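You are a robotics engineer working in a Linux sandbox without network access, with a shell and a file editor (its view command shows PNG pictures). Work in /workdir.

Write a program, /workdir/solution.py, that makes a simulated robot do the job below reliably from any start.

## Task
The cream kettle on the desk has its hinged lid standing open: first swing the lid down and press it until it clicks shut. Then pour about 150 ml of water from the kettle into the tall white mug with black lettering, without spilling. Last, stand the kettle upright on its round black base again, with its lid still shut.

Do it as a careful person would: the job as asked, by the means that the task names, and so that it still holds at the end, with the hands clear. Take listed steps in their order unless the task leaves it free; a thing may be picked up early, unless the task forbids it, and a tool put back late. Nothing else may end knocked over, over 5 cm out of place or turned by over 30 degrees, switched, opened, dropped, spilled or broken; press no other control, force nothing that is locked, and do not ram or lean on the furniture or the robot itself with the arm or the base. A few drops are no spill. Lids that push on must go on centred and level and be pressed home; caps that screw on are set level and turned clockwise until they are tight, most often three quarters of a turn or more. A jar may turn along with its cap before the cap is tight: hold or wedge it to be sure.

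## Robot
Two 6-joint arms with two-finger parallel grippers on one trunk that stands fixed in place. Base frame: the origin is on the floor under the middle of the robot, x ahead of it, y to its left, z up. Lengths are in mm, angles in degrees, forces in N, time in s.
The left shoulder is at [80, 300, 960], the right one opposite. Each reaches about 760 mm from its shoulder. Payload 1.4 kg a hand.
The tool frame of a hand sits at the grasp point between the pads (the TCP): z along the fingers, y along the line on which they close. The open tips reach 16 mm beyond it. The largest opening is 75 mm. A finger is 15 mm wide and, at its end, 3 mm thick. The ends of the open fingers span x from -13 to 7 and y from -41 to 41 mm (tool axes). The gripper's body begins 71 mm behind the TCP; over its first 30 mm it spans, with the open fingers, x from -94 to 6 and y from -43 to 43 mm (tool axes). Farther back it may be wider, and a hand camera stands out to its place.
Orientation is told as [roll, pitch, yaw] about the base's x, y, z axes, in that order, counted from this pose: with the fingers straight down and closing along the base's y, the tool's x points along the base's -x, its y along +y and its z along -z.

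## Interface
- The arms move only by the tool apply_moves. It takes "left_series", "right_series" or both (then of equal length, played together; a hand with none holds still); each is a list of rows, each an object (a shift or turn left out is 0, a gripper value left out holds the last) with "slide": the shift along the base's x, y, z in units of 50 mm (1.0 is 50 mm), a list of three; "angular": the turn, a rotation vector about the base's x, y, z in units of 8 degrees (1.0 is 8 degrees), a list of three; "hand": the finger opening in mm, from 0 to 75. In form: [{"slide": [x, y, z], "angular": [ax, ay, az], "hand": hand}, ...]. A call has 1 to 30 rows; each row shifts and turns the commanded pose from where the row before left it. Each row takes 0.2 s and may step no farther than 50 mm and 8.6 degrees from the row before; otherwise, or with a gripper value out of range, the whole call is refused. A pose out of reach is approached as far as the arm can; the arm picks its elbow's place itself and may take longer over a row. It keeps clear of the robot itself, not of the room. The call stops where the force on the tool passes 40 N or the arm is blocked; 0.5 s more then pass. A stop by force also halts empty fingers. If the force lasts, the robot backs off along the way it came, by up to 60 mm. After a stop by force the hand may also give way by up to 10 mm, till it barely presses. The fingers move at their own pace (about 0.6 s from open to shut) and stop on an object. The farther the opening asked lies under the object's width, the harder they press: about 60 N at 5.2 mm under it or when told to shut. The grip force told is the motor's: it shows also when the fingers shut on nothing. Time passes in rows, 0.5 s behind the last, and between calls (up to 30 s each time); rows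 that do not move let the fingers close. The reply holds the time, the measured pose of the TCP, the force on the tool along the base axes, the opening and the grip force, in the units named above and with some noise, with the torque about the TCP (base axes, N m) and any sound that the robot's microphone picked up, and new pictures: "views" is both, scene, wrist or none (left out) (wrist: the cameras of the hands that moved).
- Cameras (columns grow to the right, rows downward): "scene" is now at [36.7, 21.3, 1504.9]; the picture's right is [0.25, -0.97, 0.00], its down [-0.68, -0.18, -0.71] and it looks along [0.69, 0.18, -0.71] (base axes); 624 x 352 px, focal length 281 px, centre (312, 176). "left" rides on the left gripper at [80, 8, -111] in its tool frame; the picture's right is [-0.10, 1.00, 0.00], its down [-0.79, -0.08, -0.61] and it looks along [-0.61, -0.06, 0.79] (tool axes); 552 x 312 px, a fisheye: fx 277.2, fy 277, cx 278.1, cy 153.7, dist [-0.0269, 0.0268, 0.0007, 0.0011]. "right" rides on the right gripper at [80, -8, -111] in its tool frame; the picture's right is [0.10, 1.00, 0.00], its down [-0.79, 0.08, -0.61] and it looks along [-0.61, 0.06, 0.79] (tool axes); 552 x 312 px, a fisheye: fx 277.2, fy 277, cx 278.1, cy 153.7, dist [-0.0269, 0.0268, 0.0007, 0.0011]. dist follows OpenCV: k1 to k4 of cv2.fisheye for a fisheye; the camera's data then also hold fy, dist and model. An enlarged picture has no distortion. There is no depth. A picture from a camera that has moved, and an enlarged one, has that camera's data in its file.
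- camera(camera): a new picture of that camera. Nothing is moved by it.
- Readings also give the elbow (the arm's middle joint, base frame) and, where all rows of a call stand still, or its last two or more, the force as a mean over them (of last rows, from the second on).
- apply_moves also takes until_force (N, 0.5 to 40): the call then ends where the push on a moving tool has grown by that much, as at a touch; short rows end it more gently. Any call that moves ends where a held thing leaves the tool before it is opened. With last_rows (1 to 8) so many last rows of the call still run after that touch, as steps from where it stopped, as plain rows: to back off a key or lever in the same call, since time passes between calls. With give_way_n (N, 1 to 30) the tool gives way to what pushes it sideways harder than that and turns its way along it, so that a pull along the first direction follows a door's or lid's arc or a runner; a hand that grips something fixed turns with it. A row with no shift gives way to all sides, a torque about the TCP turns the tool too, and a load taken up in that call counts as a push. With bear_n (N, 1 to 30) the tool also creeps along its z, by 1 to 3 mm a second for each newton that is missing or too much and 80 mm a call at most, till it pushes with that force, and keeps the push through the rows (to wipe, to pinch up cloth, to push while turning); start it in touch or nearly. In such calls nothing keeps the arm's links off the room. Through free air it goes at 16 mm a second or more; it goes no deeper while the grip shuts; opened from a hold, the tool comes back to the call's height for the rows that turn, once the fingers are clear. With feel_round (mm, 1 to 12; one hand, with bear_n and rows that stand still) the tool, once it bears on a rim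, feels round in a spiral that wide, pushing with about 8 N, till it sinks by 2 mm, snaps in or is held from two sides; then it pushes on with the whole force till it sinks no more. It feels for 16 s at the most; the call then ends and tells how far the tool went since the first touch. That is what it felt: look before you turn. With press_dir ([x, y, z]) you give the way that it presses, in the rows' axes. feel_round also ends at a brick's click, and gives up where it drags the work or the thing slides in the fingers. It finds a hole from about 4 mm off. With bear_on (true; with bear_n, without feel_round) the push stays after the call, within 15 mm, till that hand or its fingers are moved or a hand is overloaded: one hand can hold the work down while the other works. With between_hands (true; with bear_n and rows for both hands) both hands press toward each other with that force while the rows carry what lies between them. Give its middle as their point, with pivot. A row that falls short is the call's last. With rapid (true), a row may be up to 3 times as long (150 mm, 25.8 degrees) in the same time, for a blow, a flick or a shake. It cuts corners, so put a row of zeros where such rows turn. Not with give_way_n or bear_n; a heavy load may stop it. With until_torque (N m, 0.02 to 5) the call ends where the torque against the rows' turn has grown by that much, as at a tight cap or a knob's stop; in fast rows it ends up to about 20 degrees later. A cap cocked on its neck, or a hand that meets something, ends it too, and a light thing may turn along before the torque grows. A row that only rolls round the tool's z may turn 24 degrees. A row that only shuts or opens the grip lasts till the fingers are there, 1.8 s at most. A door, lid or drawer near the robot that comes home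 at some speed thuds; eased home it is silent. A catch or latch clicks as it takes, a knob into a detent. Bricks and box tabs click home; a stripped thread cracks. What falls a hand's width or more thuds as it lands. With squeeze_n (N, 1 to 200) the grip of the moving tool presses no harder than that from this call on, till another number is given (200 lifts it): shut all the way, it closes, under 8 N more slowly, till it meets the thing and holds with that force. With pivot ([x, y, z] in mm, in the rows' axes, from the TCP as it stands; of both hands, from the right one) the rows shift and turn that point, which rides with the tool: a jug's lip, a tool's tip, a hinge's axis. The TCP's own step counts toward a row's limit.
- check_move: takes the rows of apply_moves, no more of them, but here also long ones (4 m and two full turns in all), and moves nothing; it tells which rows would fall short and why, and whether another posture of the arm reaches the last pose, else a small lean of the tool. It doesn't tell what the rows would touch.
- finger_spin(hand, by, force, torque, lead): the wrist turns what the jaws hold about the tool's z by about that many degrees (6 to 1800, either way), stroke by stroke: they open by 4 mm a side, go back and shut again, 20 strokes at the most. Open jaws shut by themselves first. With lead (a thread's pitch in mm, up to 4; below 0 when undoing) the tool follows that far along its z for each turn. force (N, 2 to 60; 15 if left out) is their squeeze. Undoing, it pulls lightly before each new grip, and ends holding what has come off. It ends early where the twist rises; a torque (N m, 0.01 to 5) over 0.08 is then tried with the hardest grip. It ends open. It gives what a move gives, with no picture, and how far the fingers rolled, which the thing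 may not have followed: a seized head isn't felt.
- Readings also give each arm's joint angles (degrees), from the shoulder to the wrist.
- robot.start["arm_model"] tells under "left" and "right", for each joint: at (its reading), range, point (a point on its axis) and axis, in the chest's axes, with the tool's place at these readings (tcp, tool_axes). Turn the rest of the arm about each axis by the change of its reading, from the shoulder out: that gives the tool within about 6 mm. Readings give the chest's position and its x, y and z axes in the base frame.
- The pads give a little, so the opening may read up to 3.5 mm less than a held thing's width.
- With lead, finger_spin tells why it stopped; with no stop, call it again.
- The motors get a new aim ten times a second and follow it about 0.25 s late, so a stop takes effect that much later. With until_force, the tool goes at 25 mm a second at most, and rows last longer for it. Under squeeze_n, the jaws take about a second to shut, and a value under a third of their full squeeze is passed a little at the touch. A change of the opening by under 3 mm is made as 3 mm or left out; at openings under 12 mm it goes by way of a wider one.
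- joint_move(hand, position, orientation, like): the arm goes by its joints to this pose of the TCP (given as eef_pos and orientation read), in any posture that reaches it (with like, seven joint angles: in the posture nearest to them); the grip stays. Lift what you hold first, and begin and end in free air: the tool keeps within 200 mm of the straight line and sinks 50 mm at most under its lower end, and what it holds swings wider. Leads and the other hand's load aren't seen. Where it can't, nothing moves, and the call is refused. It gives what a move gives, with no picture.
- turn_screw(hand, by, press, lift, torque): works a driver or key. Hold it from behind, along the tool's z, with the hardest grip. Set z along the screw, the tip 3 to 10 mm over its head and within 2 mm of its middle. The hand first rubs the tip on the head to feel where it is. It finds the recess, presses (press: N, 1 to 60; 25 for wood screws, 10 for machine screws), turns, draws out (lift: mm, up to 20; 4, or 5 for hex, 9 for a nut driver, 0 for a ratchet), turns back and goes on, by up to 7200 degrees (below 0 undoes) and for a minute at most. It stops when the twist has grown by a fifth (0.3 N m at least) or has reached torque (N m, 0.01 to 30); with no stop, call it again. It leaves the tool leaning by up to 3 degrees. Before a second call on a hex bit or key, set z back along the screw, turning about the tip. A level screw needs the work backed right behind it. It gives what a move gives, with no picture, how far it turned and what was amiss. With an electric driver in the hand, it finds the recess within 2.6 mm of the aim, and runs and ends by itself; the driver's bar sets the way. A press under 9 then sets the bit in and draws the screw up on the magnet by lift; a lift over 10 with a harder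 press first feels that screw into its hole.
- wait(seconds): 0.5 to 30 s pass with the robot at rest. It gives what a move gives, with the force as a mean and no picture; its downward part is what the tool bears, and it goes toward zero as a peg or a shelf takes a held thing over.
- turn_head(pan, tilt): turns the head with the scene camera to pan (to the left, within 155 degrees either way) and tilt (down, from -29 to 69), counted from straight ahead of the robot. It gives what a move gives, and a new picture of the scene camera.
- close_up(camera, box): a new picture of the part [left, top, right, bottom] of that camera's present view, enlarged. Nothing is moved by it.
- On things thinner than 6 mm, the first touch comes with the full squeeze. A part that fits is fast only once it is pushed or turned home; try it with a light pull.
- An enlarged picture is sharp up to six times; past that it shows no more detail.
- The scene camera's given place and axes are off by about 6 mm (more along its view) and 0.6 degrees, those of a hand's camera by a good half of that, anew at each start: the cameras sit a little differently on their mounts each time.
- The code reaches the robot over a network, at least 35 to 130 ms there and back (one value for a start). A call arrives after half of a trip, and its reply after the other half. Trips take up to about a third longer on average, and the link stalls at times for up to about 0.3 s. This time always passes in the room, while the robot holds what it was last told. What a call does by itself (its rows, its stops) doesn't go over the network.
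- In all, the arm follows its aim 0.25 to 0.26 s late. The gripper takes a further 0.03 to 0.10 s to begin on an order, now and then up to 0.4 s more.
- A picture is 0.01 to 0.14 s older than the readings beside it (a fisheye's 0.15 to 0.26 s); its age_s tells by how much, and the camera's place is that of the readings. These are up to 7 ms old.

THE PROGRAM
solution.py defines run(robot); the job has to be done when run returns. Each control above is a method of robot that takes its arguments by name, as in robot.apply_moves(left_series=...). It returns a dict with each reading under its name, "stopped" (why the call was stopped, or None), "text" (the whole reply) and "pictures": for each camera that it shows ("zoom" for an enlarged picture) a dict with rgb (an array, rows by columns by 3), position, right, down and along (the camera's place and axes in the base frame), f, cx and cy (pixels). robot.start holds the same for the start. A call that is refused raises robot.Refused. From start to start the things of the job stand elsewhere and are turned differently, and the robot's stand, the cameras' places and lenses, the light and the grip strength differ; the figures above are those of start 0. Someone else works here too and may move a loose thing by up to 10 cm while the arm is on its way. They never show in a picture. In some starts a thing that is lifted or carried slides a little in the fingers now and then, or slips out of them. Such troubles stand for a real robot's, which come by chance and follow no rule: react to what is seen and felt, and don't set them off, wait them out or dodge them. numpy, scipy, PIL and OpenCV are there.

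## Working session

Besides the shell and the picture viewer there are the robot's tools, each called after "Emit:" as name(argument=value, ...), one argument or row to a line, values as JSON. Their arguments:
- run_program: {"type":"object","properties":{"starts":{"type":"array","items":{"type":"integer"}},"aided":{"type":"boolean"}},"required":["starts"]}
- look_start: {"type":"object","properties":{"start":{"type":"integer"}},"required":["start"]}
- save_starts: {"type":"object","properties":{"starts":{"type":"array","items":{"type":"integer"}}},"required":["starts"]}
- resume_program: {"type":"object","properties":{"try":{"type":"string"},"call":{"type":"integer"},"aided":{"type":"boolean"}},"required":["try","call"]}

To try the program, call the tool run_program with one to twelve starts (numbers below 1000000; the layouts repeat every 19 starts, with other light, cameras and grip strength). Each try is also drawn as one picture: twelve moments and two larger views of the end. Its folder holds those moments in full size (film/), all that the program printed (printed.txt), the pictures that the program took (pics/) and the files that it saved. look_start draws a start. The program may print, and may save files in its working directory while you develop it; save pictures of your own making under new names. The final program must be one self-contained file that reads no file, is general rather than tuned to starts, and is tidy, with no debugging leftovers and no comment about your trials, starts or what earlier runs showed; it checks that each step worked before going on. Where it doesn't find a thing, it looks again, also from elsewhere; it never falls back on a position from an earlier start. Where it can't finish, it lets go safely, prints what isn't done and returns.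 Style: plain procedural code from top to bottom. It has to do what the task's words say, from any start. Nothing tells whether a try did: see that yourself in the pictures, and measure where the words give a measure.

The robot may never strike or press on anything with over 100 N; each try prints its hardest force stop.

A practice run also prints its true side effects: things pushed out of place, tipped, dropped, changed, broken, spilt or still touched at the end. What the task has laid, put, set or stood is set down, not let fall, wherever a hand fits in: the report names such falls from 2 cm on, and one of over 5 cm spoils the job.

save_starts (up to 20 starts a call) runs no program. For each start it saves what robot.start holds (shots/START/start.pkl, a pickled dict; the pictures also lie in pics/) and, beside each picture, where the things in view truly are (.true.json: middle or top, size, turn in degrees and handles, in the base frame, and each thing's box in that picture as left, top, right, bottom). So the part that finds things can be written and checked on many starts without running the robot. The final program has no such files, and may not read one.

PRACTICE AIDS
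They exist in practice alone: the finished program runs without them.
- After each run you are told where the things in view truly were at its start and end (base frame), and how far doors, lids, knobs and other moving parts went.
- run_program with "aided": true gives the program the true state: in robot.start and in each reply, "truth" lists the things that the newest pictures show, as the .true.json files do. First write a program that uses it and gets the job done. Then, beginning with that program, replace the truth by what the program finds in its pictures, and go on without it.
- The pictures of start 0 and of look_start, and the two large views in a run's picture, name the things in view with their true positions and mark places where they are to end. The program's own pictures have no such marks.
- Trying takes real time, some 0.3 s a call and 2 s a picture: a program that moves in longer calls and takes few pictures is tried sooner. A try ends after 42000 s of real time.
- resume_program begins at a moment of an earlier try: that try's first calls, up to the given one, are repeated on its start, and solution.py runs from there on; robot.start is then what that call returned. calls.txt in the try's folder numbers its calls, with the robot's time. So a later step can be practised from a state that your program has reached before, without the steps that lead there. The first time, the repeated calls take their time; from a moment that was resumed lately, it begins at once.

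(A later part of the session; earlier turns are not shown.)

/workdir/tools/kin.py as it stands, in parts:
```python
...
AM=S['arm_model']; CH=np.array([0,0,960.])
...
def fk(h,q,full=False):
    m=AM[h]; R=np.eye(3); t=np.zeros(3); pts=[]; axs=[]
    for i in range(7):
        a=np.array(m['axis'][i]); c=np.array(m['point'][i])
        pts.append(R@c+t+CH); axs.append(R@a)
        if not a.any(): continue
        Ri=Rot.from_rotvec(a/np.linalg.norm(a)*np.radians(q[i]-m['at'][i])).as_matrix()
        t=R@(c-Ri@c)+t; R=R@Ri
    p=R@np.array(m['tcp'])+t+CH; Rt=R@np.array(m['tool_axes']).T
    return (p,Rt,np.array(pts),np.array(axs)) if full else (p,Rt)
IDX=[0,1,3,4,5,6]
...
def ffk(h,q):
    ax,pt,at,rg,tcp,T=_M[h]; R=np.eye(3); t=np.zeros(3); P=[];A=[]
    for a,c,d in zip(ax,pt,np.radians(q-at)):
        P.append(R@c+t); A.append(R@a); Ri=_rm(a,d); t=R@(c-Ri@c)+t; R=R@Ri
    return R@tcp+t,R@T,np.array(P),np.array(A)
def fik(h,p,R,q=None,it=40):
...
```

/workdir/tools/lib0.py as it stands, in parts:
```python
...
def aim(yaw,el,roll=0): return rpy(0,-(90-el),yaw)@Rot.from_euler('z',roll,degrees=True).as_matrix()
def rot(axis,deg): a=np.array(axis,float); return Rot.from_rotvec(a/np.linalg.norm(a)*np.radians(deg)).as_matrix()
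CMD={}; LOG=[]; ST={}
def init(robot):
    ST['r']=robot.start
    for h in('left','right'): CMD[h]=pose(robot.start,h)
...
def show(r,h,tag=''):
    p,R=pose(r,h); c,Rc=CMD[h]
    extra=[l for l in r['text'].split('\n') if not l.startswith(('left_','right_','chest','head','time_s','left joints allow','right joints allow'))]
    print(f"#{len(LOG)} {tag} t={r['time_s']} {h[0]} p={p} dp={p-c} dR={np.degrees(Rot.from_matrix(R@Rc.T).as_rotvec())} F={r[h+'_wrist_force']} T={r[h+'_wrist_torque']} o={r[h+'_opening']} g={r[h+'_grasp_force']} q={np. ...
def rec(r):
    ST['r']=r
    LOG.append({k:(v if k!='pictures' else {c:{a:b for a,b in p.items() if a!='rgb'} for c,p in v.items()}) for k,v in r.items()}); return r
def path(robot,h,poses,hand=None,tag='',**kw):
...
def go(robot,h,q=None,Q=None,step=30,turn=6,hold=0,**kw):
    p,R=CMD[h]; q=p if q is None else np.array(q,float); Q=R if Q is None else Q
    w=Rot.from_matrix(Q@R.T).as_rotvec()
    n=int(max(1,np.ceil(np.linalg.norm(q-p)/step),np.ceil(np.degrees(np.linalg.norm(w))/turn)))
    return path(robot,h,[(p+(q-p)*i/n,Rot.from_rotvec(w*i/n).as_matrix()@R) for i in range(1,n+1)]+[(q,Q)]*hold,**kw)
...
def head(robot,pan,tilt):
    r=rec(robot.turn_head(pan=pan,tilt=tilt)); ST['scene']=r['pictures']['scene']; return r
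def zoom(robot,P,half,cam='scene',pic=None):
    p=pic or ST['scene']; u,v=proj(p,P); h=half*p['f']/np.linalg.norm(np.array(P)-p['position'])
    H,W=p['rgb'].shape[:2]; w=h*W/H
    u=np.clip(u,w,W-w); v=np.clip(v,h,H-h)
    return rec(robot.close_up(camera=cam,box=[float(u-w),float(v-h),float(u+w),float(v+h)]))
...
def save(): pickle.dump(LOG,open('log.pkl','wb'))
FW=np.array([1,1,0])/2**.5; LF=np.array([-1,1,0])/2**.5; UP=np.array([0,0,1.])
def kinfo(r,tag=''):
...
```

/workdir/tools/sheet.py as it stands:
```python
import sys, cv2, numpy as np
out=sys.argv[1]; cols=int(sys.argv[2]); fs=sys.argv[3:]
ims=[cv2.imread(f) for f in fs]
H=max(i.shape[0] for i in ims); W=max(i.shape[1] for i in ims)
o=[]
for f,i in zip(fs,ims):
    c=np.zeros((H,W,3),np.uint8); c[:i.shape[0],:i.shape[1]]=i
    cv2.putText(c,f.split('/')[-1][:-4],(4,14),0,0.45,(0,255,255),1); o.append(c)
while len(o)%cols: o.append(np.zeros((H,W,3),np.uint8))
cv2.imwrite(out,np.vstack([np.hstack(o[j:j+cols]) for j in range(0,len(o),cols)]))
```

Emit:
resume_program(
  try="004_start0",
  call=17,
  aided=true,
)

```text
start 0: the program ran to its end; ended at 47 s after 13 calls; force stops 0; side effects: none; picture: runs/005_start0/film.png
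truly, at the start (base frame, mm): kettle lid middle [578.0, 82.0, 1022.0], turned to 81.7 degrees (shut 0.0, open 82.0); kettle middle [593.0, 98.0, 864.0], turned -135.0 degrees; tall mug middle [548.0, -165.0, 813.0], turned -65.0 degrees; word block middle [453.0, -318.0, 957.0], turned -135.0 degrees; kettle switch middle [508.0, 149.0, 788.0], turned to 0.0 degrees (shut 0.0, open 14.0); sequin jar middle [516.0, -368.0, 983.0], turned -135.0 degrees; sealed sequin tube middle [516.0, -368.0, 976.0], turned -135.0 degrees; kettle base middle [615.0, 120.0, 761.0], turned -135.0 degrees; sequin jar lid middle [516.0, -368.0, 1062.0], turned -135.0 degrees; sequin jar middle [544.0, -453.0, 983.0], turned -135.0 degrees; sealed sequin tube middle [544.0, -453.0, 976.0], turned -135.0 degrees; desk top right drawer middle [566.0, 125.0, 636.0], slid to 0.0 (shut 0.0, open 330.0); sequin jar lid middle [544.0, -453.0, 1062.0], turned -135.0 degrees; paper holder middle [477.0, -534.0, 1025.0], turned -135.0 degrees; banded paper bundle middle [506.0, -503.0, 1063.0], turned -135.0 degrees; banded paper bundle middle [486.0, -523.0, 1063.0], turned -135.0 degrees
truly, at the end (base frame, mm): kettle lid middle [618.0, 117.0, 965.0], turned to -0.0 degrees (shut 0.0, open 82.0); kettle middle [597.0, 99.0, 864.0], turned -138.0 degrees; tall mug middle [548.0, -165.0, 813.0], turned -65.0 degrees; kettle switch middle [514.0, 155.0, 788.0], turned to 0.0 degrees (shut 0.0, open 14.0); kettle base middle [615.0, 120.0, 761.0], turned -135.0 degrees; word block middle [453.0, -318.0, 957.0], turned -135.0 degrees; sequin jar middle [516.0, -368.0, 983.0], turned -135.0 degrees; sealed sequin tube middle [516.0, -368.0, 976.0], turned -135.0 degrees; sequin jar lid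 middle [516.0, -368.0, 1062.0], turned -135.0 degrees; tape dispenser middle [728.0, -120.0, 786.0], turned -130.0 degrees; sequin jar middle [544.0, -453.0, 983.0], turned -135.0 degrees; sealed sequin tube middle [544.0, -453.0, 976.0], turned -135.0 degrees; tape runner middle [822.0, -27.0, 766.0], turned -55.0 degrees; sequin jar lid middle [544.0, -453.0, 1062.0], turned -135.0 degrees; paper holder middle [477.0, -534.0, 1025.0], turned -135.0 degrees; banded paper bundle middle [506.0, -503.0, 1063.0], turned -135.0 degrees
truly, parts that move: kettle lid turns from 0 (shut) to 82 (open) degrees: 81.7 at the start, -0 to 81.7 on the way, -0 at the end; kettle switch turns from 0 (shut) to 14 (open) degrees: 0 at the start, 0 to 0 on the way, 0 at the end; desk top right drawer slides from 0 (shut) to 330 (open) mm: 0 at the start, 0 to 0 on the way, 0 at the end
.0, 32.0, 879.0]
#4 bear 8 t=32.4 l p=[ 615.7  159.9 1000.4] dp=[13.4 -1.1 15.4] dR=[-0.9 -6.6 -0.4] F=[3.0, -0.6, 4.7] T=[0.01, 0.05, 0.0] o=0.0 g=40.6 q=[  9  26   0  90   0  67 -14]  
        lid=2.5 piv=[572.0, 77.0, 965.0] ax=[0.71, -0.71, 0.0] | K c=[593.0, 98.0, 864.0] yaw=-135.0 tilt=0 h=[527.0, 32.0, 879.0]
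#5 bear 14 t=34.6 l p=[626.  161.  993.5] dp=[23.7 -0.   8.5] dR=[ -1.5 -11.4  -0.1] F=[1.3, -0.1, 6.1] T=[-0.04, 0.0, -0.01] o=0.0 g=40.7 q=[  8  27   0  94 -10  67 -14]  
        lid=2.3 piv=[572.0, 77.0, 965.0] ax=[0.71, -0.71, 0.0] | K c=[593.0, 98.0, 864.0] yaw=-135.0 tilt=0 h=[527.0, 32.0, 879.0]
#6 bear 20 t=36.8 l p=[637.8 163.8 984.2] dp=[35.5  2.8 -0.8] dR=[ -2.2 -16.3   0.3] F=[-1.4, 1.4, 10.4] T=[-0.03, 0.21, 0.0] o=0.0 g=40.8 q=[  8  29   0  98 -20  67 -14]  
        lid=2.3 piv=[572.0, 77.0, 965.0] ax=[0.71, -0.71, 0.0] | K c=[593.0, 98.0, 864.0] yaw=-135.0 tilt=0 h=[527.0, 32.0, 879.0]
#7 bear 26 t=39.5 l p=[653.4 164.6 991.9] dp=[0. 0. 0.] dR=[0. 0. 0.] F=[-1.1, 0.6, 1.9] T=[0.04, -0.14, 0.01] o=0.0 g=40.6 q=[  8  32   0  99 -33  66 -14] stopped in row 8 (left hand): the arm was blocked (hand on something outside); the commanded pose is now the measured one ['heard: click', 'stops so far: 1', 'stopped in row 8 (left hand): the arm was blocked (hand on something outside); the commanded pose is now the measured one']
        lid=-0.0 piv=[574.0, 79.0, 965.0] ax=[0.67, -0.75, 0.0] | K c=[597.0, 99.0, 864.0] yaw=-138.0 tilt=0 h=[527.0, 36.0, 879.0]
        lid=-0.0 piv=[574.0, 79.0, 965.0] ax=[0.67, -0.75, 0.0] | K c=[597.0, 99.0, 864.0] yaw=-138.0 tilt=0 h=[527.0, 36.0, 879.0]
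#9 still t=40.7 l p=[652.5 164.8 989.3] dp=[-0.9  0.2 -2.6] dR=[ 0.1  0.6 -0. ] F=[-1.1, 0.6, 1.2] T=[0.01, -0.12, -0.04] o=0.0 g=40.8 q=[  8  32   0  99 -33  66 -14]  ['stops so far: 1']
#10  t=42.7 l p=[ 628.3  182.9 1043.3] dp=[-3.  -3.1 -6. ] dR=[-0.2  1.2  0. ] F=[-6.7, -0.5, -1.3] T=[0.0, -0.09, 0.0] o=0.0 g=41.1 q=[  6  32   0  66  27  65 -15]  ['stops so far: 1']
#11  t=45.1 l p=[435.4 125.1 945.9] dp=[  0.    0.9 -14.1] dR=[ 0.6  2.6 -0.1] F=[4.4, -0.1, 0.3] T=[0.02, 0.05, -0.03] o=45.0 g=0.1 q=[ 17   0   0 129  -4  66 -15]  ['stops so far: 1']
        lid=-0.0 piv=[574.0, 79.0, 965.0] ax=[0.67, -0.74, 0.0] | K c=[597.0, 99.0, 864.0] yaw=-138.0 tilt=0 h=[527.0, 36.0, 879.0]
#13  t=47.0 l p=[477.   82.1 869.3] dp=[ 0.6  1.7 -5.7] dR=[0.5 1.1 0. ] F=[-1.6, 1.4, 1.8] T=[0.08, 0.01, 0.02] o=45.0 g=0.0 q=[ 19  29   0 140 -67  65  -5]  ['stops so far: 1']
```

```bash
cd /workdir; tail -3 runs/005_start0/calls.txt; cat > exp4.py <<'E'
def run(robot):
    init(robot)
    H=np.array([527,36,0.])
    head(robot,0,48)
    R=aim(-45,8)
    r=go(robot,'left',H+LF*50+UP*872,R,hold=2,views='wrist',hand=45)
    r=go(robot,'left',H-LF*28+UP*862,R,step=10,hold=2,views='wrist'); kinfo(r)
    r=path(robot,'left',[CMD['left']]*5,hand=0,tag='grip',views='wrist'); kinfo(r)
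    r=zoom(robot,H+UP*880+FW*50,160); kinfo(r)
    for i in range(5):
        r=go(robot,'left',CMD['left'][0]+UP*25,R,step=5,hold=3,tag='lift',views='wrist' if i==4 else 'none'); kinfo(r)
        if r['stopped']: break
    r=zoom(robot,H+UP*930+FW*50,200); kinfo(r)
    r=rec(robot.wait(seconds=5)); show(r,'left','wait'); kinfo(r)
    save()
E
cat tools/lib0.py exp4.py > solution.py
```

```text
28 45.1 s apply_moves
29 45.2 s close_up
30 47.0 s apply_moves
```

Emit:
resume_program(
  try="005_start0",
  call=30,
  aided=true,
)

```text
start 0: the program ran to its end; ended at 71 s after 12 calls; force stops 0; side effects: kettle is still touched; picture: runs/006_start0/film.png
truly, at the start (base frame, mm): kettle lid middle [578.0, 82.0, 1022.0], turned to 81.7 degrees (shut 0.0, open 82.0); kettle middle [593.0, 98.0, 864.0], turned -135.0 degrees; tall mug middle [548.0, -165.0, 813.0], turned -65.0 degrees; word block middle [453.0, -318.0, 957.0], turned -135.0 degrees; kettle switch middle [508.0, 149.0, 788.0], turned to 0.0 degrees (shut 0.0, open 14.0); sequin jar middle [516.0, -368.0, 983.0], turned -135.0 degrees; sealed sequin tube middle [516.0, -368.0, 976.0], turned -135.0 degrees; kettle base middle [615.0, 120.0, 761.0], turned -135.0 degrees; sequin jar lid middle [516.0, -368.0, 1062.0], turned -135.0 degrees; sequin jar middle [544.0, -453.0, 983.0], turned -135.0 degrees; sealed sequin tube middle [544.0, -453.0, 976.0], turned -135.0 degrees; desk top right drawer middle [566.0, 125.0, 636.0], slid to 0.0 (shut 0.0, open 330.0); sequin jar lid middle [544.0, -453.0, 1062.0], turned -135.0 degrees; paper holder middle [477.0, -534.0, 1025.0], turned -135.0 degrees; banded paper bundle middle [506.0, -503.0, 1063.0], turned -135.0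 degrees; banded paper bundle middle [486.0, -523.0, 1063.0], turned -135.0 degrees
truly, at the end (base frame, mm): kettle lid middle [621.0, 115.0, 978.0], turned to -0.0 degrees (shut 0.0, open 82.0); kettle middle [575.0, 105.0, 884.0], turned -135.0 degrees; tall mug middle [548.0, -165.0, 813.0], turned -65.0 degrees; kettle switch middle [475.0, 165.0, 839.0], turned to -0.0 degrees (shut 0.0, open 14.0); kettle base middle [617.0, 120.0, 761.0], turned -135.0 degrees; word block middle [453.0, -318.0, 957.0], turned -135.0 degrees; sequin jar middle [516.0, -368.0, 983.0], turned -135.0 degrees; sealed sequin tube middle [516.0, -368.0, 976.0], turned -135.0 degrees; tape dispenser middle [728.0, -120.0, 786.0], turned -130.0 degrees; sequin jar lid middle [516.0, -368.0, 1062.0], turned -135.0 degrees; tape runner middle [822.0, -27.0, 766.0], turned -55.0 degrees; sequin jar middle [544.0, -453.0, 983.0], turned -135.0 degrees; sealed sequin tube middle [544.0, -453.0, 976.0], turned -135.0 degrees; sequin jar lid middle [544.0, -453.0, 1062.0], turned -135.0 degrees; paper holder middle [477.0, -534.0, 1025.0], turned -135.0 degrees; banded paper bundle middle [506.0, -503.0, 1063.0], turned -135.0 degrees
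truly, parts that move: kettle lid turns from 0 (shut) to 82 (open) degrees: 81.7 at the start, -0 to 81.7 on the way, -0 at the end; kettle switch turns from 0 (shut) to 14 (open) degrees: 0 at the start, 0 to 0 on the way, -0 at the end; desk top right drawer slides from 0 (shut) to 330 (open) mm: 0 at the start, 0 to 0 on the way, 0 at the end
65.0] ax=[0.71, -0.7, 0.0] | K c=[599.0, 96.0, 864.0] yaw=-135.0 tilt=0 h=[534.0, 30.0, 879.0]
        lid=-0.0 piv=[578.0, 75.0, 965.0] ax=[0.71, -0.7, 0.0] | K c=[599.0, 96.0, 864.0] yaw=-135.0 tilt=0 h=[534.0, 30.0, 879.0]
#6 lift t=56.1 l p=[538.9  10.9 866.4] dp=[ -7.9  -5.3 -20.6] dR=[-0.5  2.7 -1.1] F=[2.3, -0.6, -6.5] T=[-0.77, -0.49, -0.19] o=20.2 g=60.1 q=[ 25  42   0 118 -59  69  -1]  ['stops so far: 1']
        lid=-0.0 piv=[580.0, 73.0, 967.0] ax=[0.7, -0.71, -0.03] | K c=[600.0, 96.0, 866.0] yaw=-136.0 tilt=2 h=[533.0, 30.0, 881.0]
#7 lift t=58.3 l p=[534.4  13.9 872.3] dp=[-12.4  -2.3 -39.7] dR=[ 1.1  5.8 -1.3] F=[3.1, -1.3, -8.9] T=[-0.7, -0.4, -0.19] o=20.2 g=60.4 q=[ 25  38   0 118 -52  69  -2]  ['stops so far: 1']
        lid=-0.0 piv=[581.0, 72.0, 972.0] ax=[0.69, -0.72, -0.09] | K c=[595.0, 98.0, 871.0] yaw=-136.0 tilt=5 h=[529.0, 32.0, 888.0]
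#8 lift t=60.5 l p=[527.6  16.1 879.3] dp=[-19.2  -0.1 -57.7] dR=[ 2.3  9.2 -1.2] F=[2.2, -1.5, -10.2] T=[-0.72, -0.28, -0.19] o=20.2 g=59.9 q=[ 25  35   0 118 -45  69  -1]  ['stops so far: 1']
        lid=-0.0 piv=[581.0, 72.0, 977.0] ax=[0.68, -0.72, -0.14] | K c=[589.0, 100.0, 875.0] yaw=-136.0 tilt=9 h=[524.0, 34.0, 895.0]
#9 lift t=62.9 l p=[520.6  19.4 886.2] dp=[-26.2   3.2 -75.8] dR=[ 3.2 12.5 -0.9] F=[0.9, -0.7, -11.4] T=[-0.79, -0.1, -0.17] o=20.2 g=59.6 q=[ 25  32   0 117 -38  69  -1]  ['stops so far: 1']
        lid=-0.0 piv=[579.0, 74.0, 981.0] ax=[0.67, -0.71, -0.2] | K c=[581.0, 103.0, 880.0] yaw=-136.0 tilt=12 h=[518.0, 37.0, 902.0]
#10 lift t=65.5 l p=[512.7  21.2 889.3] dp=[0. 0. 0.] dR=[0. 0. 0.] F=[-0.5, -0.2, -1.5] T=[-0.16, -0.31, 0.24] o=20.2 g=59.7 q=[ 25  29   0 116 -30  68   1] stopped in row 8 (left hand): the arm was blocked; the commanded pose is now the measured one ['stops so far: 2', 'stopped in row 8 (left hand): the arm was blocked; the commanded pose is now the measured one']
        lid=-0.0 piv=[580.0, 75.0, 985.0] ax=[0.66, -0.71, -0.25] | K c=[575.0, 106.0, 884.0] yaw=-135.0 tilt=16 h=[513.0, 39.0, 910.0]
        lid=-0.0 piv=[580.0, 75.0, 985.0] ax=[0.66, -0.71, -0.25] | K c=[575.0, 106.0, 884.0] yaw=-135.0 tilt=16 h=[513.0, 39.0, 910.0]
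#12 wait t=71.2 l p=[512.6  21.2 889.1] dp=[-0.1  0.  -0.2] dR=[ 0.1 -0.  -0.1] F=[0.0, -0.2, -2.0] T=[-0.3, -0.35, 0.11] o=20.2 g=59.9 q=[ 25  29   0 116 -30  68   0]  ['stops so far: 2']
        lid=-0.0 piv=[580.0, 74.0, 985.0] ax=[0.66, -0.71, -0.25] | K c=[575.0, 105.0, 884.0] yaw=-135.0 tilt=16 h=[513.0, 39.0, 910.0]
```

```bash
cd /workdir; head -9 runs/006_start0/printed.txt; P=runs/006_start0/pics; ls $P | grep png | tr '\n' ' '; python3 tools/sheet.py v/a.png 2 $(ls $P/*.png | tail -n 6)
```

```text
#2  t=49.4 l p=[488.7  71.  867.7] dp=[-2.9 -0.4 -4.3] dR=[ 0.3  0.9 -0.4] F=[-1.3, 0.8, 2.6] T=[0.07, 0.04, -0.03] o=45.0 g=0.1 q=[ 20  33   0 137 -71  65  -4]  ['stops so far: 1']
#3  t=52.0 l p=[541.8  14.  863.1] dp=[-5.  -2.2  1.1] dR=[-0.3 -0.3 -0.6] F=[-5.6, 2.1, 2.9] T=[-0.08, -0.23, 0.06] o=44.9 g=0.0 q=[ 25  43   0 118 -63  70  -3]  ['stops so far: 1']
        lid=-0.0 piv=[576.0, 75.0, 965.0] ax=[0.7, -0.72, 0.0] | K c=[597.0, 95.0, 864.0] yaw=-136.0 tilt=0 h=[531.0, 30.0, 879.0]
#4 grip t=53.8 l p=[539.4   9.9 863.3] dp=[-7.4 -6.3  1.3] dR=[-1.7  1.3 -1.1] F=[-5.5, 2.4, 2.9] T=[-0.49, -0.15, 0.18] o=20.3 g=60.1 q=[ 25  43   0 118 -63  69  -1]  ['stops so far: 1']
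        lid=-0.0 piv=[578.0, 75.0, 965.0] ax=[0.71, -0.7, 0.0] | K c=[599.0, 96.0, 864.0] yaw=-135.0 tilt=0 h=[534.0, 30.0, 879.0]
        lid=-0.0 piv=[578.0, 75.0, 965.0] ax=[0.71, -0.7, 0.0] | K c=[599.0, 96.0, 864.0] yaw=-135.0 tilt=0 h=[534.0, 30.0, 879.0]
#6 lift t=56.1 l p=[538.9  10.9 866.4] dp=[ -7.9  -5.3 -20.6] dR=[-0.5  2.7 -1.1] F=[2.3, -0.6, -6.5] T=[-0.77, -0.49, -0.19] o=20.2 g=60.1 q=[ 25  42   0 118 -59  69  -1]  ['stops so far: 1']
        lid=-0.0 piv=[580.0, 73.0, 967.0] ax=[0.7, -0.71, -0.03] | K c=[600.0, 96.0, 866.0] yaw=-136.0 tilt=2 h=[533.0, 30.0, 881.0]
#7 lift t=58.3 l p=[534.4  13.9 872.3] dp=[-12.4  -2.3 -39.7] dR=[ 1.1  5.8 -1.3] F=[3.1, -1.3, -8.9] T=[-0.7, -0.4, -0.19] o=20.2 g=60.4 q=[ 25  38   0 118 -52  69  -2]  ['stops so far: 1']
040_left.png 041_scene.png 042_left.png 043_left.png 044_left.png 046_zoom.png 052_left.png 054_zoom.png 
```

View /workdir/v/a.png

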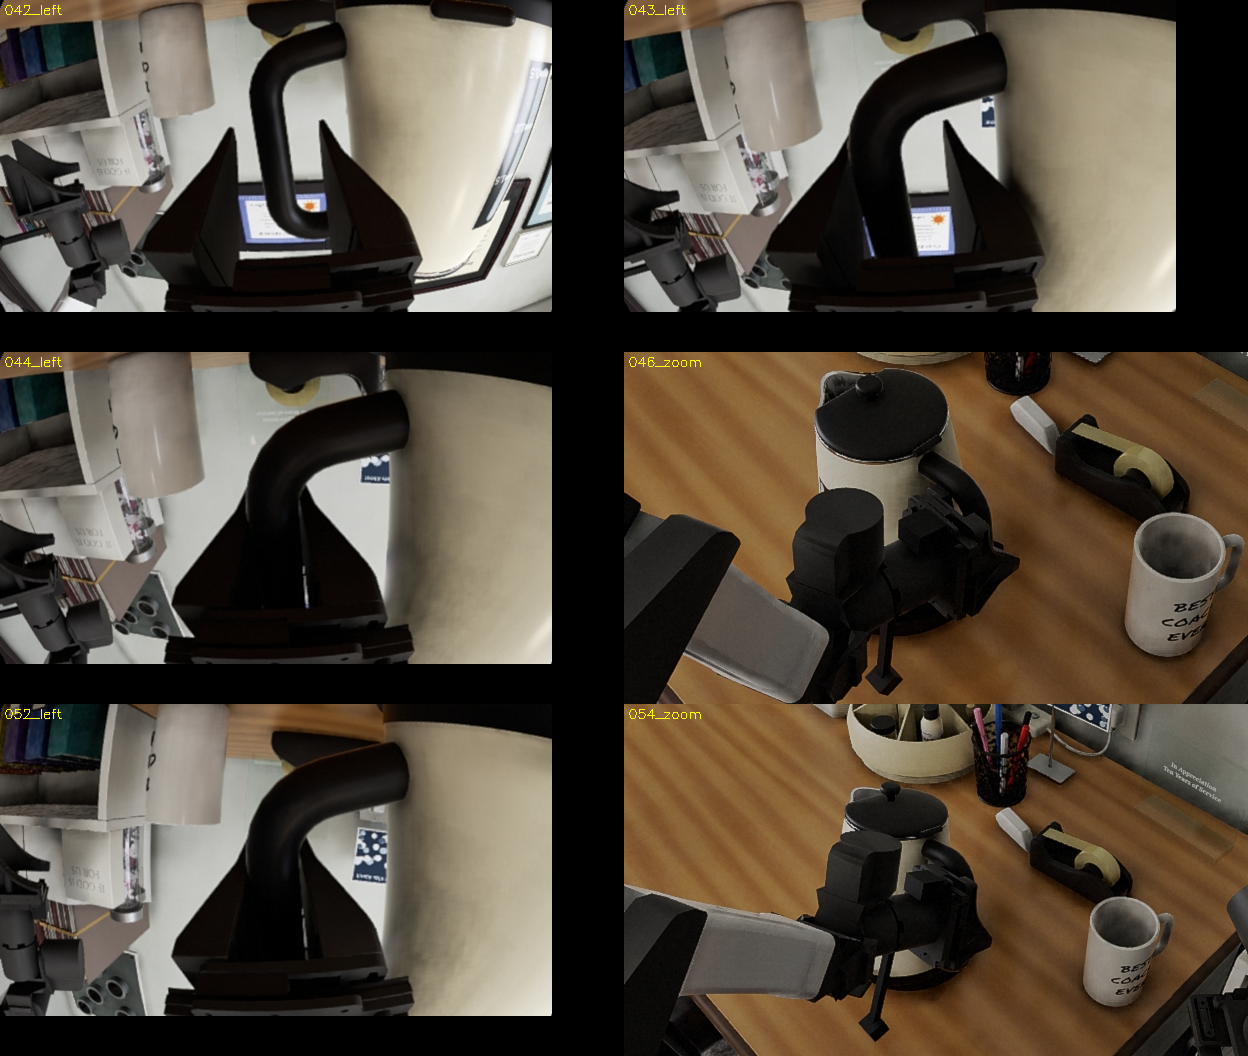

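```bash
cd /workdir; cat > tools/stiff.py <<'E'
import sys,re; sys.path.insert(0,'tools')
from kin import *
np.set_printoptions(precision=2,suppress=True,linewidth=190)
for run in sys.argv[1:]:
  LOG=pickle.load(open(f'runs/{run}/log.pkl','rb'))
  for l in open(f'runs/{run}/printed.txt'):
    m=re.match(r'#(\d+) (.*?) t=.* l p=.*dp=\[(.*?)\] dR=\[(.*?)\]',l)
    if not m: continue
    r=LOG[int(m[1])-1]; dp=np.array(m[3].split(),float); dR=np.array(m[4].split(),float)
    q=np.array(r['left_joint angles'])[IDX]; p,R,P,A=ffk('left',q)
    Rc=Rot.from_rotvec(-np.radians(dR)).as_matrix()@R
    qc,_=fik('left',p-dp,Rc,q)
    J=np.c_[np.cross(A,p-P)/1000,A].T
    tau=-J.T@np.r_[r['left_wrist_force'],r['left_wrist_torque']]
    print(m[1],m[2],'fkerr',np.round(np.linalg.norm(p-r['left_eef_pos']),1),'dq',qc-q,'tau',tau)
E
python3 tools/stiff.py 005_start0 006_start0
```

```text
2  fkerr 0.5 dq [-0.07 -0.24  0.66 -1.03  0.67  0.53] tau [ 0.65  0.61  2.2   1.56 -0.31  0.17]
3  fkerr 0.4 dq [0.16 0.56 1.28 0.82 0.63 0.46] tau [ 0.28  0.53  1.32  0.8  -0.18  0.08]
4 bear 8 fkerr 0.6 dq [ 0.2   0.57 -2.05  7.98  0.46  0.42] tau [ 0.09  2.41  2.59  1.27 -0.01  0.05]
5 bear 14 fkerr 0.6 dq [ 0.43 -0.48 -5.94 17.73  0.35  0.49] tau [0.11 3.38 2.95 1.39 0.06 0.03]
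6 bear 20 fkerr 0.7 dq [ 0.88 -2.74 -9.07 28.08  0.43  0.47] tau [ 0.62  5.77  4.06  1.81  0.07 -0.06]
7 bear 26 fkerr 0.6 dq [0. 0. 0. 0. 0. 0.] tau [ 0.22  1.28  0.76  0.47 -0.01  0.12]
9 still fkerr 0.5 dq [ 0.01 -0.   -0.05 -0.56  0.    0.02] tau [0.17 0.85 0.42 0.29 0.04 0.08]
10  fkerr 0.5 dq [-0.33 -0.06 -0.63 -0.27 -0.09 -0.49] tau [-1.07 -0.08 -1.38 -1.22  0.46 -0.14]
11  fkerr 0.5 dq [ 0.27 -2.32  0.63 -1.    0.41  0.06] tau [ 0.7   0.12  1.24  0.71 -0.35  0.13]
13  fkerr 0.5 dq [ 0.29 -0.47  0.48 -1.29  0.26  0.18] tau [ 0.26  0.59 -0.1   0.17  0.    0.04]
2  fkerr 0.7 dq [-0.06 -0.1  -0.19 -0.68  0.34  0.03] tau [0.02 1.   0.29 0.38 0.1  0.01]
3  fkerr 0.5 dq [-0.33  0.31 -0.98  1.11  0.29 -0.11] tau [-0.53  1.22 -0.45  0.43  0.36 -0.01]
4 grip fkerr 0.8 dq [-0.51  0.27 -0.68  0.72  0.89 -2.13] tau [-0.27  1.32 -0.36  0.52  0.28 -0.36]
6 lift fkerr 0.6 dq [-0.47 -2.48 -0.2   0.98  0.88 -1.56] tau [ 0.19 -2.5  -0.9  -0.45  0.   -0.07]
7 lift fkerr 0.7 dq [-0.3  -3.37 -0.44 -1.47  1.26 -1.29] tau [ 0.08 -3.77 -1.62 -0.9  -0.04 -0.06]
8 lift fkerr 0.7 dq [-0.39 -3.89 -1.22 -3.63  1.19 -1.65] tau [-0.27 -4.57 -2.47 -1.25  0.08 -0.16]
9 lift fkerr 0.6 dq [-0.36 -4.37 -2.43 -5.08  1.11 -2.28] tau [-0.24 -5.38 -3.55 -1.71  0.13 -0.31]
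10 lift fkerr 1.0 dq [0. 0. 0. 0. 0. 0.] tau [ 0.01 -0.44 -0.33  0.01 -0.17  0.01]
12 wait fkerr 0.6 dq [ 0.   -0.01  0.05 -0.13  0.05  0.13] tau [ 0.02 -0.57 -0.29  0.08 -0.08  0.02]
```

```bash
cd /workdir; python3 - <<'E'
import sys; sys.path.insert(0,'tools')
from kin import *
s=open('tools/lib0.py').read()
s+='\nAM='+repr({h:{k:AM[h][k] for k in('at','range','point','axis','tcp','tool_axes')} for h in AM})+'\nIDX=[0,1,3,4,5,6]; CH=np.array([0,0,960.])\n'
k=open('tools/kin.py').read()
s+=k[k.index('def _rm'):k.index('def rot(')]
s+='''
KP=np.array([80,80,80,10,10,10.])
def qof(r,h): return np.array(r[h+'_joint angles'])[IDX]
def loaded(h,p,R,W,com,q=None,F=None):
    """command that leaves the tool at p,R with weight W at com (tool frame)"""
    q,m=fik(h,p,R,q); a,b,P,A=ffk(h,q); c=a+b@com
    tau=np.cross(A,c-P)/1000@(np.array([0,0,W]) if F is None else F)
    qc=q+np.degrees(tau/KP); a,b,_,_=ffk(h,qc)
    return a,b,q,qc
'''
open('tools/lib0.py','w').write(s)
E
cat > exp5.py <<'E'
def run(robot):
    init(robot); h='left'
    ST['scene']=robot.start['pictures'].get('scene')
    p,R=CMD[h]; q=qof(robot.start,h)
    com=R.T@(np.array([620,117,850.])-p); print(com)
    for W,dz in [(3,0),(6,0),(8,5),(10,10),(11,20),(12,30),(12,45),(12,60)]:
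        a,b,q,qc=loaded(h,p+UP*dz,R,W,com,q); print(W,dz,qc-q,a-p)
        r=go(robot,h,a,b,step=6,turn=2,hold=3,tag=f'W{W}'); kinfo(r)
        if r['stopped']: break
    r=rec(robot.wait(seconds=5)); show(r,'left','wait'); kinfo(r)
    r=head(robot,0,48); kinfo(r)
    save()
E
cat tools/lib0.py exp5.py > solution.py; sed -n 30,37p runs/006_start0/calls.txt
cat > tools/pr.sh <<'E'
#!/bin/bash
sed "s/\['stops so far: [0-9]*'\]//" /workdir/runs/$1*/printed.txt
E
chmod +x tools/pr.sh
```

```text
30 47.0 s apply_moves
31 48.2 s turn_head
32 49.4 s apply_moves
33 52.0 s apply_moves
34 53.8 s apply_moves
35 53.9 s close_up
36 56.1 s apply_moves
37 58.3 s apply_moves
```

Emit:
resume_program(
  try="006_start0",
  call=35,
  aided=true,
)

```text
start 0: the program ran to its end; ended at 68 s after 5 calls; force stops 0; side effects: kettle is still touched; picture: runs/007_start0/film.png
truly, at the start (base frame, mm): kettle lid middle [578.0, 82.0, 1022.0], turned to 81.7 degrees (shut 0.0, open 82.0); kettle middle [593.0, 98.0, 864.0], turned -135.0 degrees; tall mug middle [548.0, -165.0, 813.0], turned -65.0 degrees; word block middle [453.0, -318.0, 957.0], turned -135.0 degrees; kettle switch middle [508.0, 149.0, 788.0], turned to 0.0 degrees (shut 0.0, open 14.0); sequin jar middle [516.0, -368.0, 983.0], turned -135.0 degrees; sealed sequin tube middle [516.0, -368.0, 976.0], turned -135.0 degrees; kettle base middle [615.0, 120.0, 761.0], turned -135.0 degrees; sequin jar lid middle [516.0, -368.0, 1062.0], turned -135.0 degrees; sequin jar middle [544.0, -453.0, 983.0], turned -135.0 degrees; sealed sequin tube middle [544.0, -453.0, 976.0], turned -135.0 degrees; desk top right drawer middle [566.0, 125.0, 636.0], slid to 0.0 (shut 0.0, open 330.0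); sequin jar lid middle [544.0, -453.0, 1062.0], turned -135.0 degrees; paper holder middle [477.0, -534.0, 1025.0], turned -135.0 degrees; banded paper bundle middle [506.0, -503.0, 1063.0], turned -135.0 degrees; banded paper bundle middle [486.0, -523.0, 1063.0], turned -135.0 degrees
truly, at the end (base frame, mm): kettle lid middle [620.0, 116.0, 965.0], turned to -0.0 degrees (shut 0.0, open 82.0); kettle middle [600.0, 96.0, 864.0], turned -134.0 degrees; tall mug middle [548.0, -165.0, 813.0], turned -65.0 degrees; kettle switch middle [514.0, 146.0, 788.0], turned to 0.0 degrees (shut 0.0, open 14.0); kettle base middle [617.0, 120.0, 761.0], turned -135.0 degrees; word block middle [453.0, -318.0, 957.0], turned -135.0 degrees; tape dispenser middle [728.0, -120.0, 786.0], turned -130.0 degrees; sequin jar middle [516.0, -368.0, 983.0], turned -135.0 degrees; sealed sequin tube middle [516.0, -368.0, 976.0], turned -135.0 degrees; tape runner middle [822.0, -27.0, 766.0], turned -55.0 degrees; sequin jar lid middle [516.0, -368.0, 1062.0], turned -135.0 degrees; sequin jar middle [544.0, -453.0, 983.0], turned -135.0 degrees; sealed sequin tube middle [544.0, -453.0, 976.0], turned -135.0 degrees; gel pen middle [901.0, -7.0, 826.0], turned -134.0 degrees; gel pen middle [914.0, -28.0, 826.0], turned -136.0 degrees; sequin jar lid middle [544.0, -453.0, 1062.0], turned -135.0 degrees
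truly, parts that move: kettle lid turns from 0 (shut) to 82 (open) degrees: 81.7 at the start, -0 to 81.7 on the way, -0 at the end; kettle switch turns from 0 (shut) to 14 (open) degrees: 0 at the start, 0 to 0 on the way, 0 at the end; desk top right drawer slides from 0 (shut) to 330 (open) mm: 0 at the start, 0 to 0 on the way, 0 at the end
[ 10.9 132.5 -19.9]
3 0 [ 0.  -1.2 -0.8 -4.3  0.2 -2.2] [11.  -2.9 33.5]
#1 W3 t=56.3 l p=[539.9   9.4 864.8] dp=[-10.5   2.1 -31.8] dR=[1.1 7.  0.1] F=[-4.8, 1.3, -0.7] T=[-0.51, 0.36, 0.13] o=20.3 g=60.3 q=[ 25  43   0 118 -63  69  -1]  ['stops so far: 1']
        lid=-0.0 piv=[578.0, 75.0, 965.0] ax=[0.71, -0.7, 0.0] | K c=[600.0, 96.0, 864.0] yaw=-135.0 tilt=0 h=[534.0, 29.0, 879.0]
6 0 [ 0.  -2.4 -1.6 -8.5  0.4 -4.4] [19.3 -4.5 68. ]
#2 W6 t=58.7 l p=[541.1  10.  866.2] dp=[-17.6   4.3 -64.9] dR=[ 2.3 13.9 -0. ] F=[-5.6, 2.0, -1.2] T=[-0.59, 0.67, 0.17] o=20.3 g=59.7 q=[ 25  43   0 118 -63  69  -1]  ['stops so far: 1']
        lid=-0.0 piv=[578.0, 74.0, 965.0] ax=[0.71, -0.7, 0.0] | K c=[600.0, 96.0, 864.0] yaw=-134.0 tilt=0 h=[534.0, 29.0, 879.0]
8 5 [  0.   -3.2  -2.2 -11.4   0.5  -5.9] [23.  -4.6 96.7]
#3 W8 t=61.4 l p=[539.7   8.8 864. ] dp=[0. 0. 0.] dR=[0. 0. 0.] F=[-1.7, -0.1, -0.4] T=[-0.27, -0.05, 0.31] o=20.3 g=59.8 q=[ 25  43   0 118 -63  69   0] stopped in row 8 (left hand): the arm was blocked; the commanded pose is now the measured one ['stops so far: 2', 'stopped in row 8 (left hand): the arm was blocked; the commanded pose is now the measured one']
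        lid=-0.0 piv=[579.0, 75.0, 965.0] ax=[0.71, -0.7, 0.0] | K c=[600.0, 96.0, 864.0] yaw=-134.0 tilt=0 h=[534.0, 29.0, 879.0]
#4 wait t=66.9 l p=[539.7   8.8 864.1] dp=[0.  0.  0.1] dR=[-0.  -0.1 -0. ] F=[0.4, 0.2, -1.7] T=[-0.38, -0.07, 0.08] o=20.2 g=60.0 q=[ 25  43   0 118 -63  69   0]  ['stops so far: 2']
        lid=-0.0 piv=[579.0, 75.0, 965.0] ax=[0.71, -0.7, 0.0] | K c=[600.0, 96.0, 864.0] yaw=-134.0 tilt=0 h=[534.0, 29.0, 879.0]
        lid=-0.0 piv=[579.0, 75.0, 965.0] ax=[0.71, -0.7, 0.0] | K c=[600.0, 96.0, 864.0] yaw=-134.0 tilt=0 h=[534.0, 29.0, 879.0]
```

```bash
cd /workdir; python3 tools/stiff.py 007_start0 003_start0; python3 - <<'E'
import pickle
L=pickle.load(open('runs/007_start0/log.pkl','rb'))
for r in L: print(r['left_joint angles'])
print(L[2]['text'])
L=pickle.load(open('runs/006_start0/log.pkl','rb'))
for r in L: print(r.get('left_joint angles'))
E
```

```text
1 W3 fkerr 0.3 dq [-0.12 -1.13 -0.74 -4.18 -0.04 -2.13] tau [-0.64 -0.95 -1.77 -0.63  0.37 -0.74]
2 W6 fkerr 0.4 dq [-0.05 -2.29 -1.46 -8.36  0.07 -4.07] tau [-0.49 -1.56 -2.48 -1.06  0.37 -1.02]
3 W8 fkerr 0.9 dq [0. 0. 0. 0. 0. 0.] tau [-0.23 -0.2  -0.41 -0.04 -0.06 -0.25]
4 wait fkerr 0.3 dq [-0.01 -0.02 -0.03  0.12 -0.01  0.04] tau [ 0.29 -0.66 -0.3  -0.13 -0.12 -0.2 ]
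2  fkerr 0.2 dq [ 0.17 -0.75  0.2  -0.39 -0.    0.1 ] tau [-0.03  0.02  0.76  0.51 -0.03  0.03]
5  fkerr 0.4 dq [ 0.35 -1.12 -0.02 -0.16  0.14  0.38] tau [-0.47 -0.76 -0.63 -0.1   0.03 -0.02]
8  fkerr 0.2 dq [ 0.29  0.15 -1.47  0.75  0.73  0.55] tau [-0.25 -0.79 -0.84 -0.24  0.13  0.01]
11  fkerr 0.4 dq [ -0.73  15.88 -33.35   3.5   -0.33  -2.02] tau [-0.26 -1.84 -3.   -2.26  0.07 -0.14]
14  fkerr 0.3 dq [-0.    3.36 -5.67  4.51  0.28 -1.8 ] tau [-0.05  0.81  1.6   0.74  0.05 -0.07]
[25.2, 43.2, 0.0, 117.9, -63.1, 69.0, -1.0]
[25.1, 43.1, 0.0, 117.9, -63.2, 69.0, -1.2]
[25.2, 43.2, 0.0, 117.8, -63.0, 69.0, -0.4]
[25.2, 43.2, 0.0, 117.9, -63.0, 69.0, -0.5]
[25.2, 43.2, 0.0, 117.9, -63.0, 69.0, -0.5]
time_s: 61.4
left_eef_pos: [539.7, 8.8, 864.0]
left_orientation: [-18.1, -82.0, -28.2]
left_wrist_force: [-1.7, -0.1, -0.4]
left_mean force: [-1.35, 0.42, -8.47]
left_wrist_torque: [-0.27, -0.05, 0.31]
left_opening: 20.3
left_grasp_force: 59.8
left_joint angles: [25.2, 43.2, 0.0, 117.8, -63.0, 69.0, -0.4]
left_elbow: [242.0, 214.0, 1152.0]
right_eef_pos: [296.6, -246.1, 883.9]
right_orientation: [-0.5, 0.5, 0.3]
right_wrist_force: [0.1, -0.3, -0.3]
right_mean force: [0.27, 0.26, -0.19]
right_wrist_torque: [0.03, 0.01, 0.0]
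right_opening: 75.0
right_grasp_force: 0.0
right_joint angles: [11.1, 7.8, 0.0, 118.8, 54.0, 90.3, 10.9]
right_elbow: [115.0, -288.9, 1222.0]
left joints allow a turn about the tool's z of: [110.0, -120.0]
chest position: [-0.1, -0.1, 960.0]
chest axes: [[1.0, 0.0, 0.0001], [0.0, 1.0, 0.0], [-0.0001, 0.0, 1.0]]
head pan, tilt: [0.0, 48.0]
stops so far: 2
stopped in row 8 (left hand): the arm was blocked; the commanded pose is now the measured one
[19.4, 29.4, 0.0, 139.9, -67.1, 64.9, -4.9]
[20.1, 33.4, 0.0, 136.8, -70.6, 65.0, -3.7]
[24.9, 43.2, 0.0, 118.3, -63.3, 69.5, -2.8]
[25.1, 43.3, 0.0, 118.0, -63.0, 68.7, -0.8]
None
[25.0, 41.5, 0.0, 117.6, -58.9, 68.8, -1.4]
[24.9, 38.0, 0.0, 117.6, -51.7, 68.7, -1.7]
[25.0, 34.6, 0.0, 117.5, -44.8, 68.7, -1.3]
[25.0, 31.5, 0.0, 117.1, -38.1, 68.6, -0.7]
[25.0, 29.2, 0.0, 115.7, -30.5, 68.4, 0.6]
None
[25.0, 29.3, 0.0, 115.8, -30.5, 68.4, 0.5]
```

```bash
cd /workdir; python3 - <<'E'
import pickle
for n in ['004','005','006','007']:
  L=pickle.load(open(f'runs/{n}_start0/log.pkl','rb'))
  for i,r in enumerate(L):
    if 'left_mean force' in r: print(n,i+1,r['time_s'],r.get('left_wrist_force'),r.get('left_mean force'),r['left_wrist_torque'])
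print(L[2].keys())
E
```

```text
004 4 7.6 [-6.3, 2.8, -4.5] [-8.04, 4.12, -5.26] [-0.04, -0.08, -0.12]
004 12 17.4 [8.9, -2.2, 3.4] [9.11, -2.05, 4.08] [0.06, 0.09, 0.06]
004 13 19.4 [6.5, -1.8, 4.3] [8.63, -2.01, 4.71] [0.09, 0.1, 0.08]
004 14 21.4 [7.0, -1.0, 5.5] [7.48, -1.27, 5.67] [0.04, 0.16, 0.03]
004 15 23.4 [1.7, 0.5, 5.4] [1.37, 0.18, 5.54] [0.08, 0.14, 0.03]
004 20 28.9 [0.0, 0.8, 2.5] [-0.34, 1.05, 2.59] [0.06, 0.03, 0.02]
005 2 27.8 [7.7, -0.7, 2.1] [8.46, -1.58, 1.89] [-0.01, 0.06, -0.06]
005 3 30.2 [4.0, -0.5, 1.4] [4.48, -0.63, 3.26] [0.03, 0.06, 0.0]
005 4 32.4 [3.0, -0.6, 4.7] [3.84, -0.71, 4.86] [0.01, 0.05, 0.0]
005 5 34.6 [1.3, -0.1, 6.1] [1.21, 0.03, 7.22] [-0.04, 0.0, -0.01]
005 6 36.8 [-1.4, 1.4, 10.4] [-1.45, 1.64, 10.44] [-0.03, 0.21, 0.0]
005 7 39.5 [-1.1, 0.6, 1.9] [-3.67, 3.15, 14.8] [0.04, -0.14, 0.01]
005 9 40.7 [-1.1, 0.6, 1.2] [-1.14, 0.52, 1.03] [0.01, -0.12, -0.04]
005 10 42.7 [-6.7, -0.5, -1.3] [-8.6, 0.15, -2.28] [0.0, -0.09, 0.0]
005 13 47.0 [-1.6, 1.4, 1.8] [-1.28, 1.11, 2.53] [0.08, 0.01, 0.02]
006 2 49.4 [-1.3, 0.8, 2.6] [-2.87, 1.73, 3.65] [0.07, 0.04, -0.03]
006 3 52.0 [-5.6, 2.1, 2.9] [-7.04, 3.54, 3.41] [-0.08, -0.23, 0.06]
006 4 53.8 [-5.5, 2.4, 2.9] [-5.03, 2.39, 2.53] [-0.49, -0.15, 0.18]
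006 6 56.1 [2.3, -0.6, -6.5] [3.01, -1.51, -7.24] [-0.77, -0.49, -0.19]
006 7 58.3 [3.1, -1.3, -8.9] [4.54, -2.21, -9.86] [-0.7, -0.4, -0.19]
006 8 60.5 [2.2, -1.5, -10.2] [2.86, -1.51, -10.62] [-0.72, -0.28, -0.19]
006 9 62.9 [0.9, -0.7, -11.4] [0.31, 0.22, -11.89] [-0.79, -0.1, -0.17]
006 10 65.5 [-0.5, -0.2, -1.5] [-0.32, 0.13, -13.14] [-0.16, -0.31, 0.24]
006 12 71.2 [0.0, -0.2, -2.0] [-0.22, -0.37, -1.61] [-0.3, -0.35, 0.11]
007 1 56.3 [-4.8, 1.3, -0.7] [-4.27, 2.32, -0.84] [-0.51, 0.36, 0.13]
007 2 58.7 [-5.6, 2.0, -1.2] [-4.47, 2.3, -1.11] [-0.59, 0.67, 0.17]
007 3 61.4 [-1.7, -0.1, -0.4] [-1.35, 0.42, -8.47] [-0.27, -0.05, 0.31]
007 4 66.9 [0.4, 0.2, -1.7] [-0.15, 0.04, -1.06] [-0.38, -0.07, 0.08]
dict_keys(['stopped', 'text', 'time_s', 'left_eef_pos', 'left_orientation', 'left_wrist_force', 'left_mean force', 'left_wrist_torque', 'left_opening', 'left_grasp_force', 'left_joint angles', 'left_elbow', 'right_eef_pos', 'right_orientation', 'right_wrist_force', 'right_mean force', 'right_wrist_torque', 'right_opening', 'right_grasp_force', 'right_joint angles', 'right_elbow', "left joints allow a turn about the tool's z of", 'chest position', 'chest axes', 'head pan, tilt', 'stops so far', 'stopped in row 8 (left hand)', 'truth', 'pictures'])
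```

```bash
cd /workdir; cat > exp6.py <<'E'
def run(robot):
    init(robot); h='left'
    p,R=CMD[h]; q=qof(robot.start,h)
    com=R.T@(np.array([620,117,850.])-p); print(com)
    P=[]
    for i in range(1,21):
        W=min(12,i*1.2); dz=max(0,i-6)*6
        a,b,q,qc=loaded(h,p+UP*dz,R,W,com,q); P.append((a,b))
    print(qc-q,a-p-UP*dz)
    r=path(robot,h,P+[P[-1]]*8,views='both'); kinfo(r); print(r['left_mean force'])
    for i in range(3):
        r=rec(robot.wait(seconds=2)); show(r,'left','wait'); kinfo(r); print(r['left_mean force'])
    save()
E
cat tools/lib0.py exp6.py > solution.py
```

```text
(no output)
```

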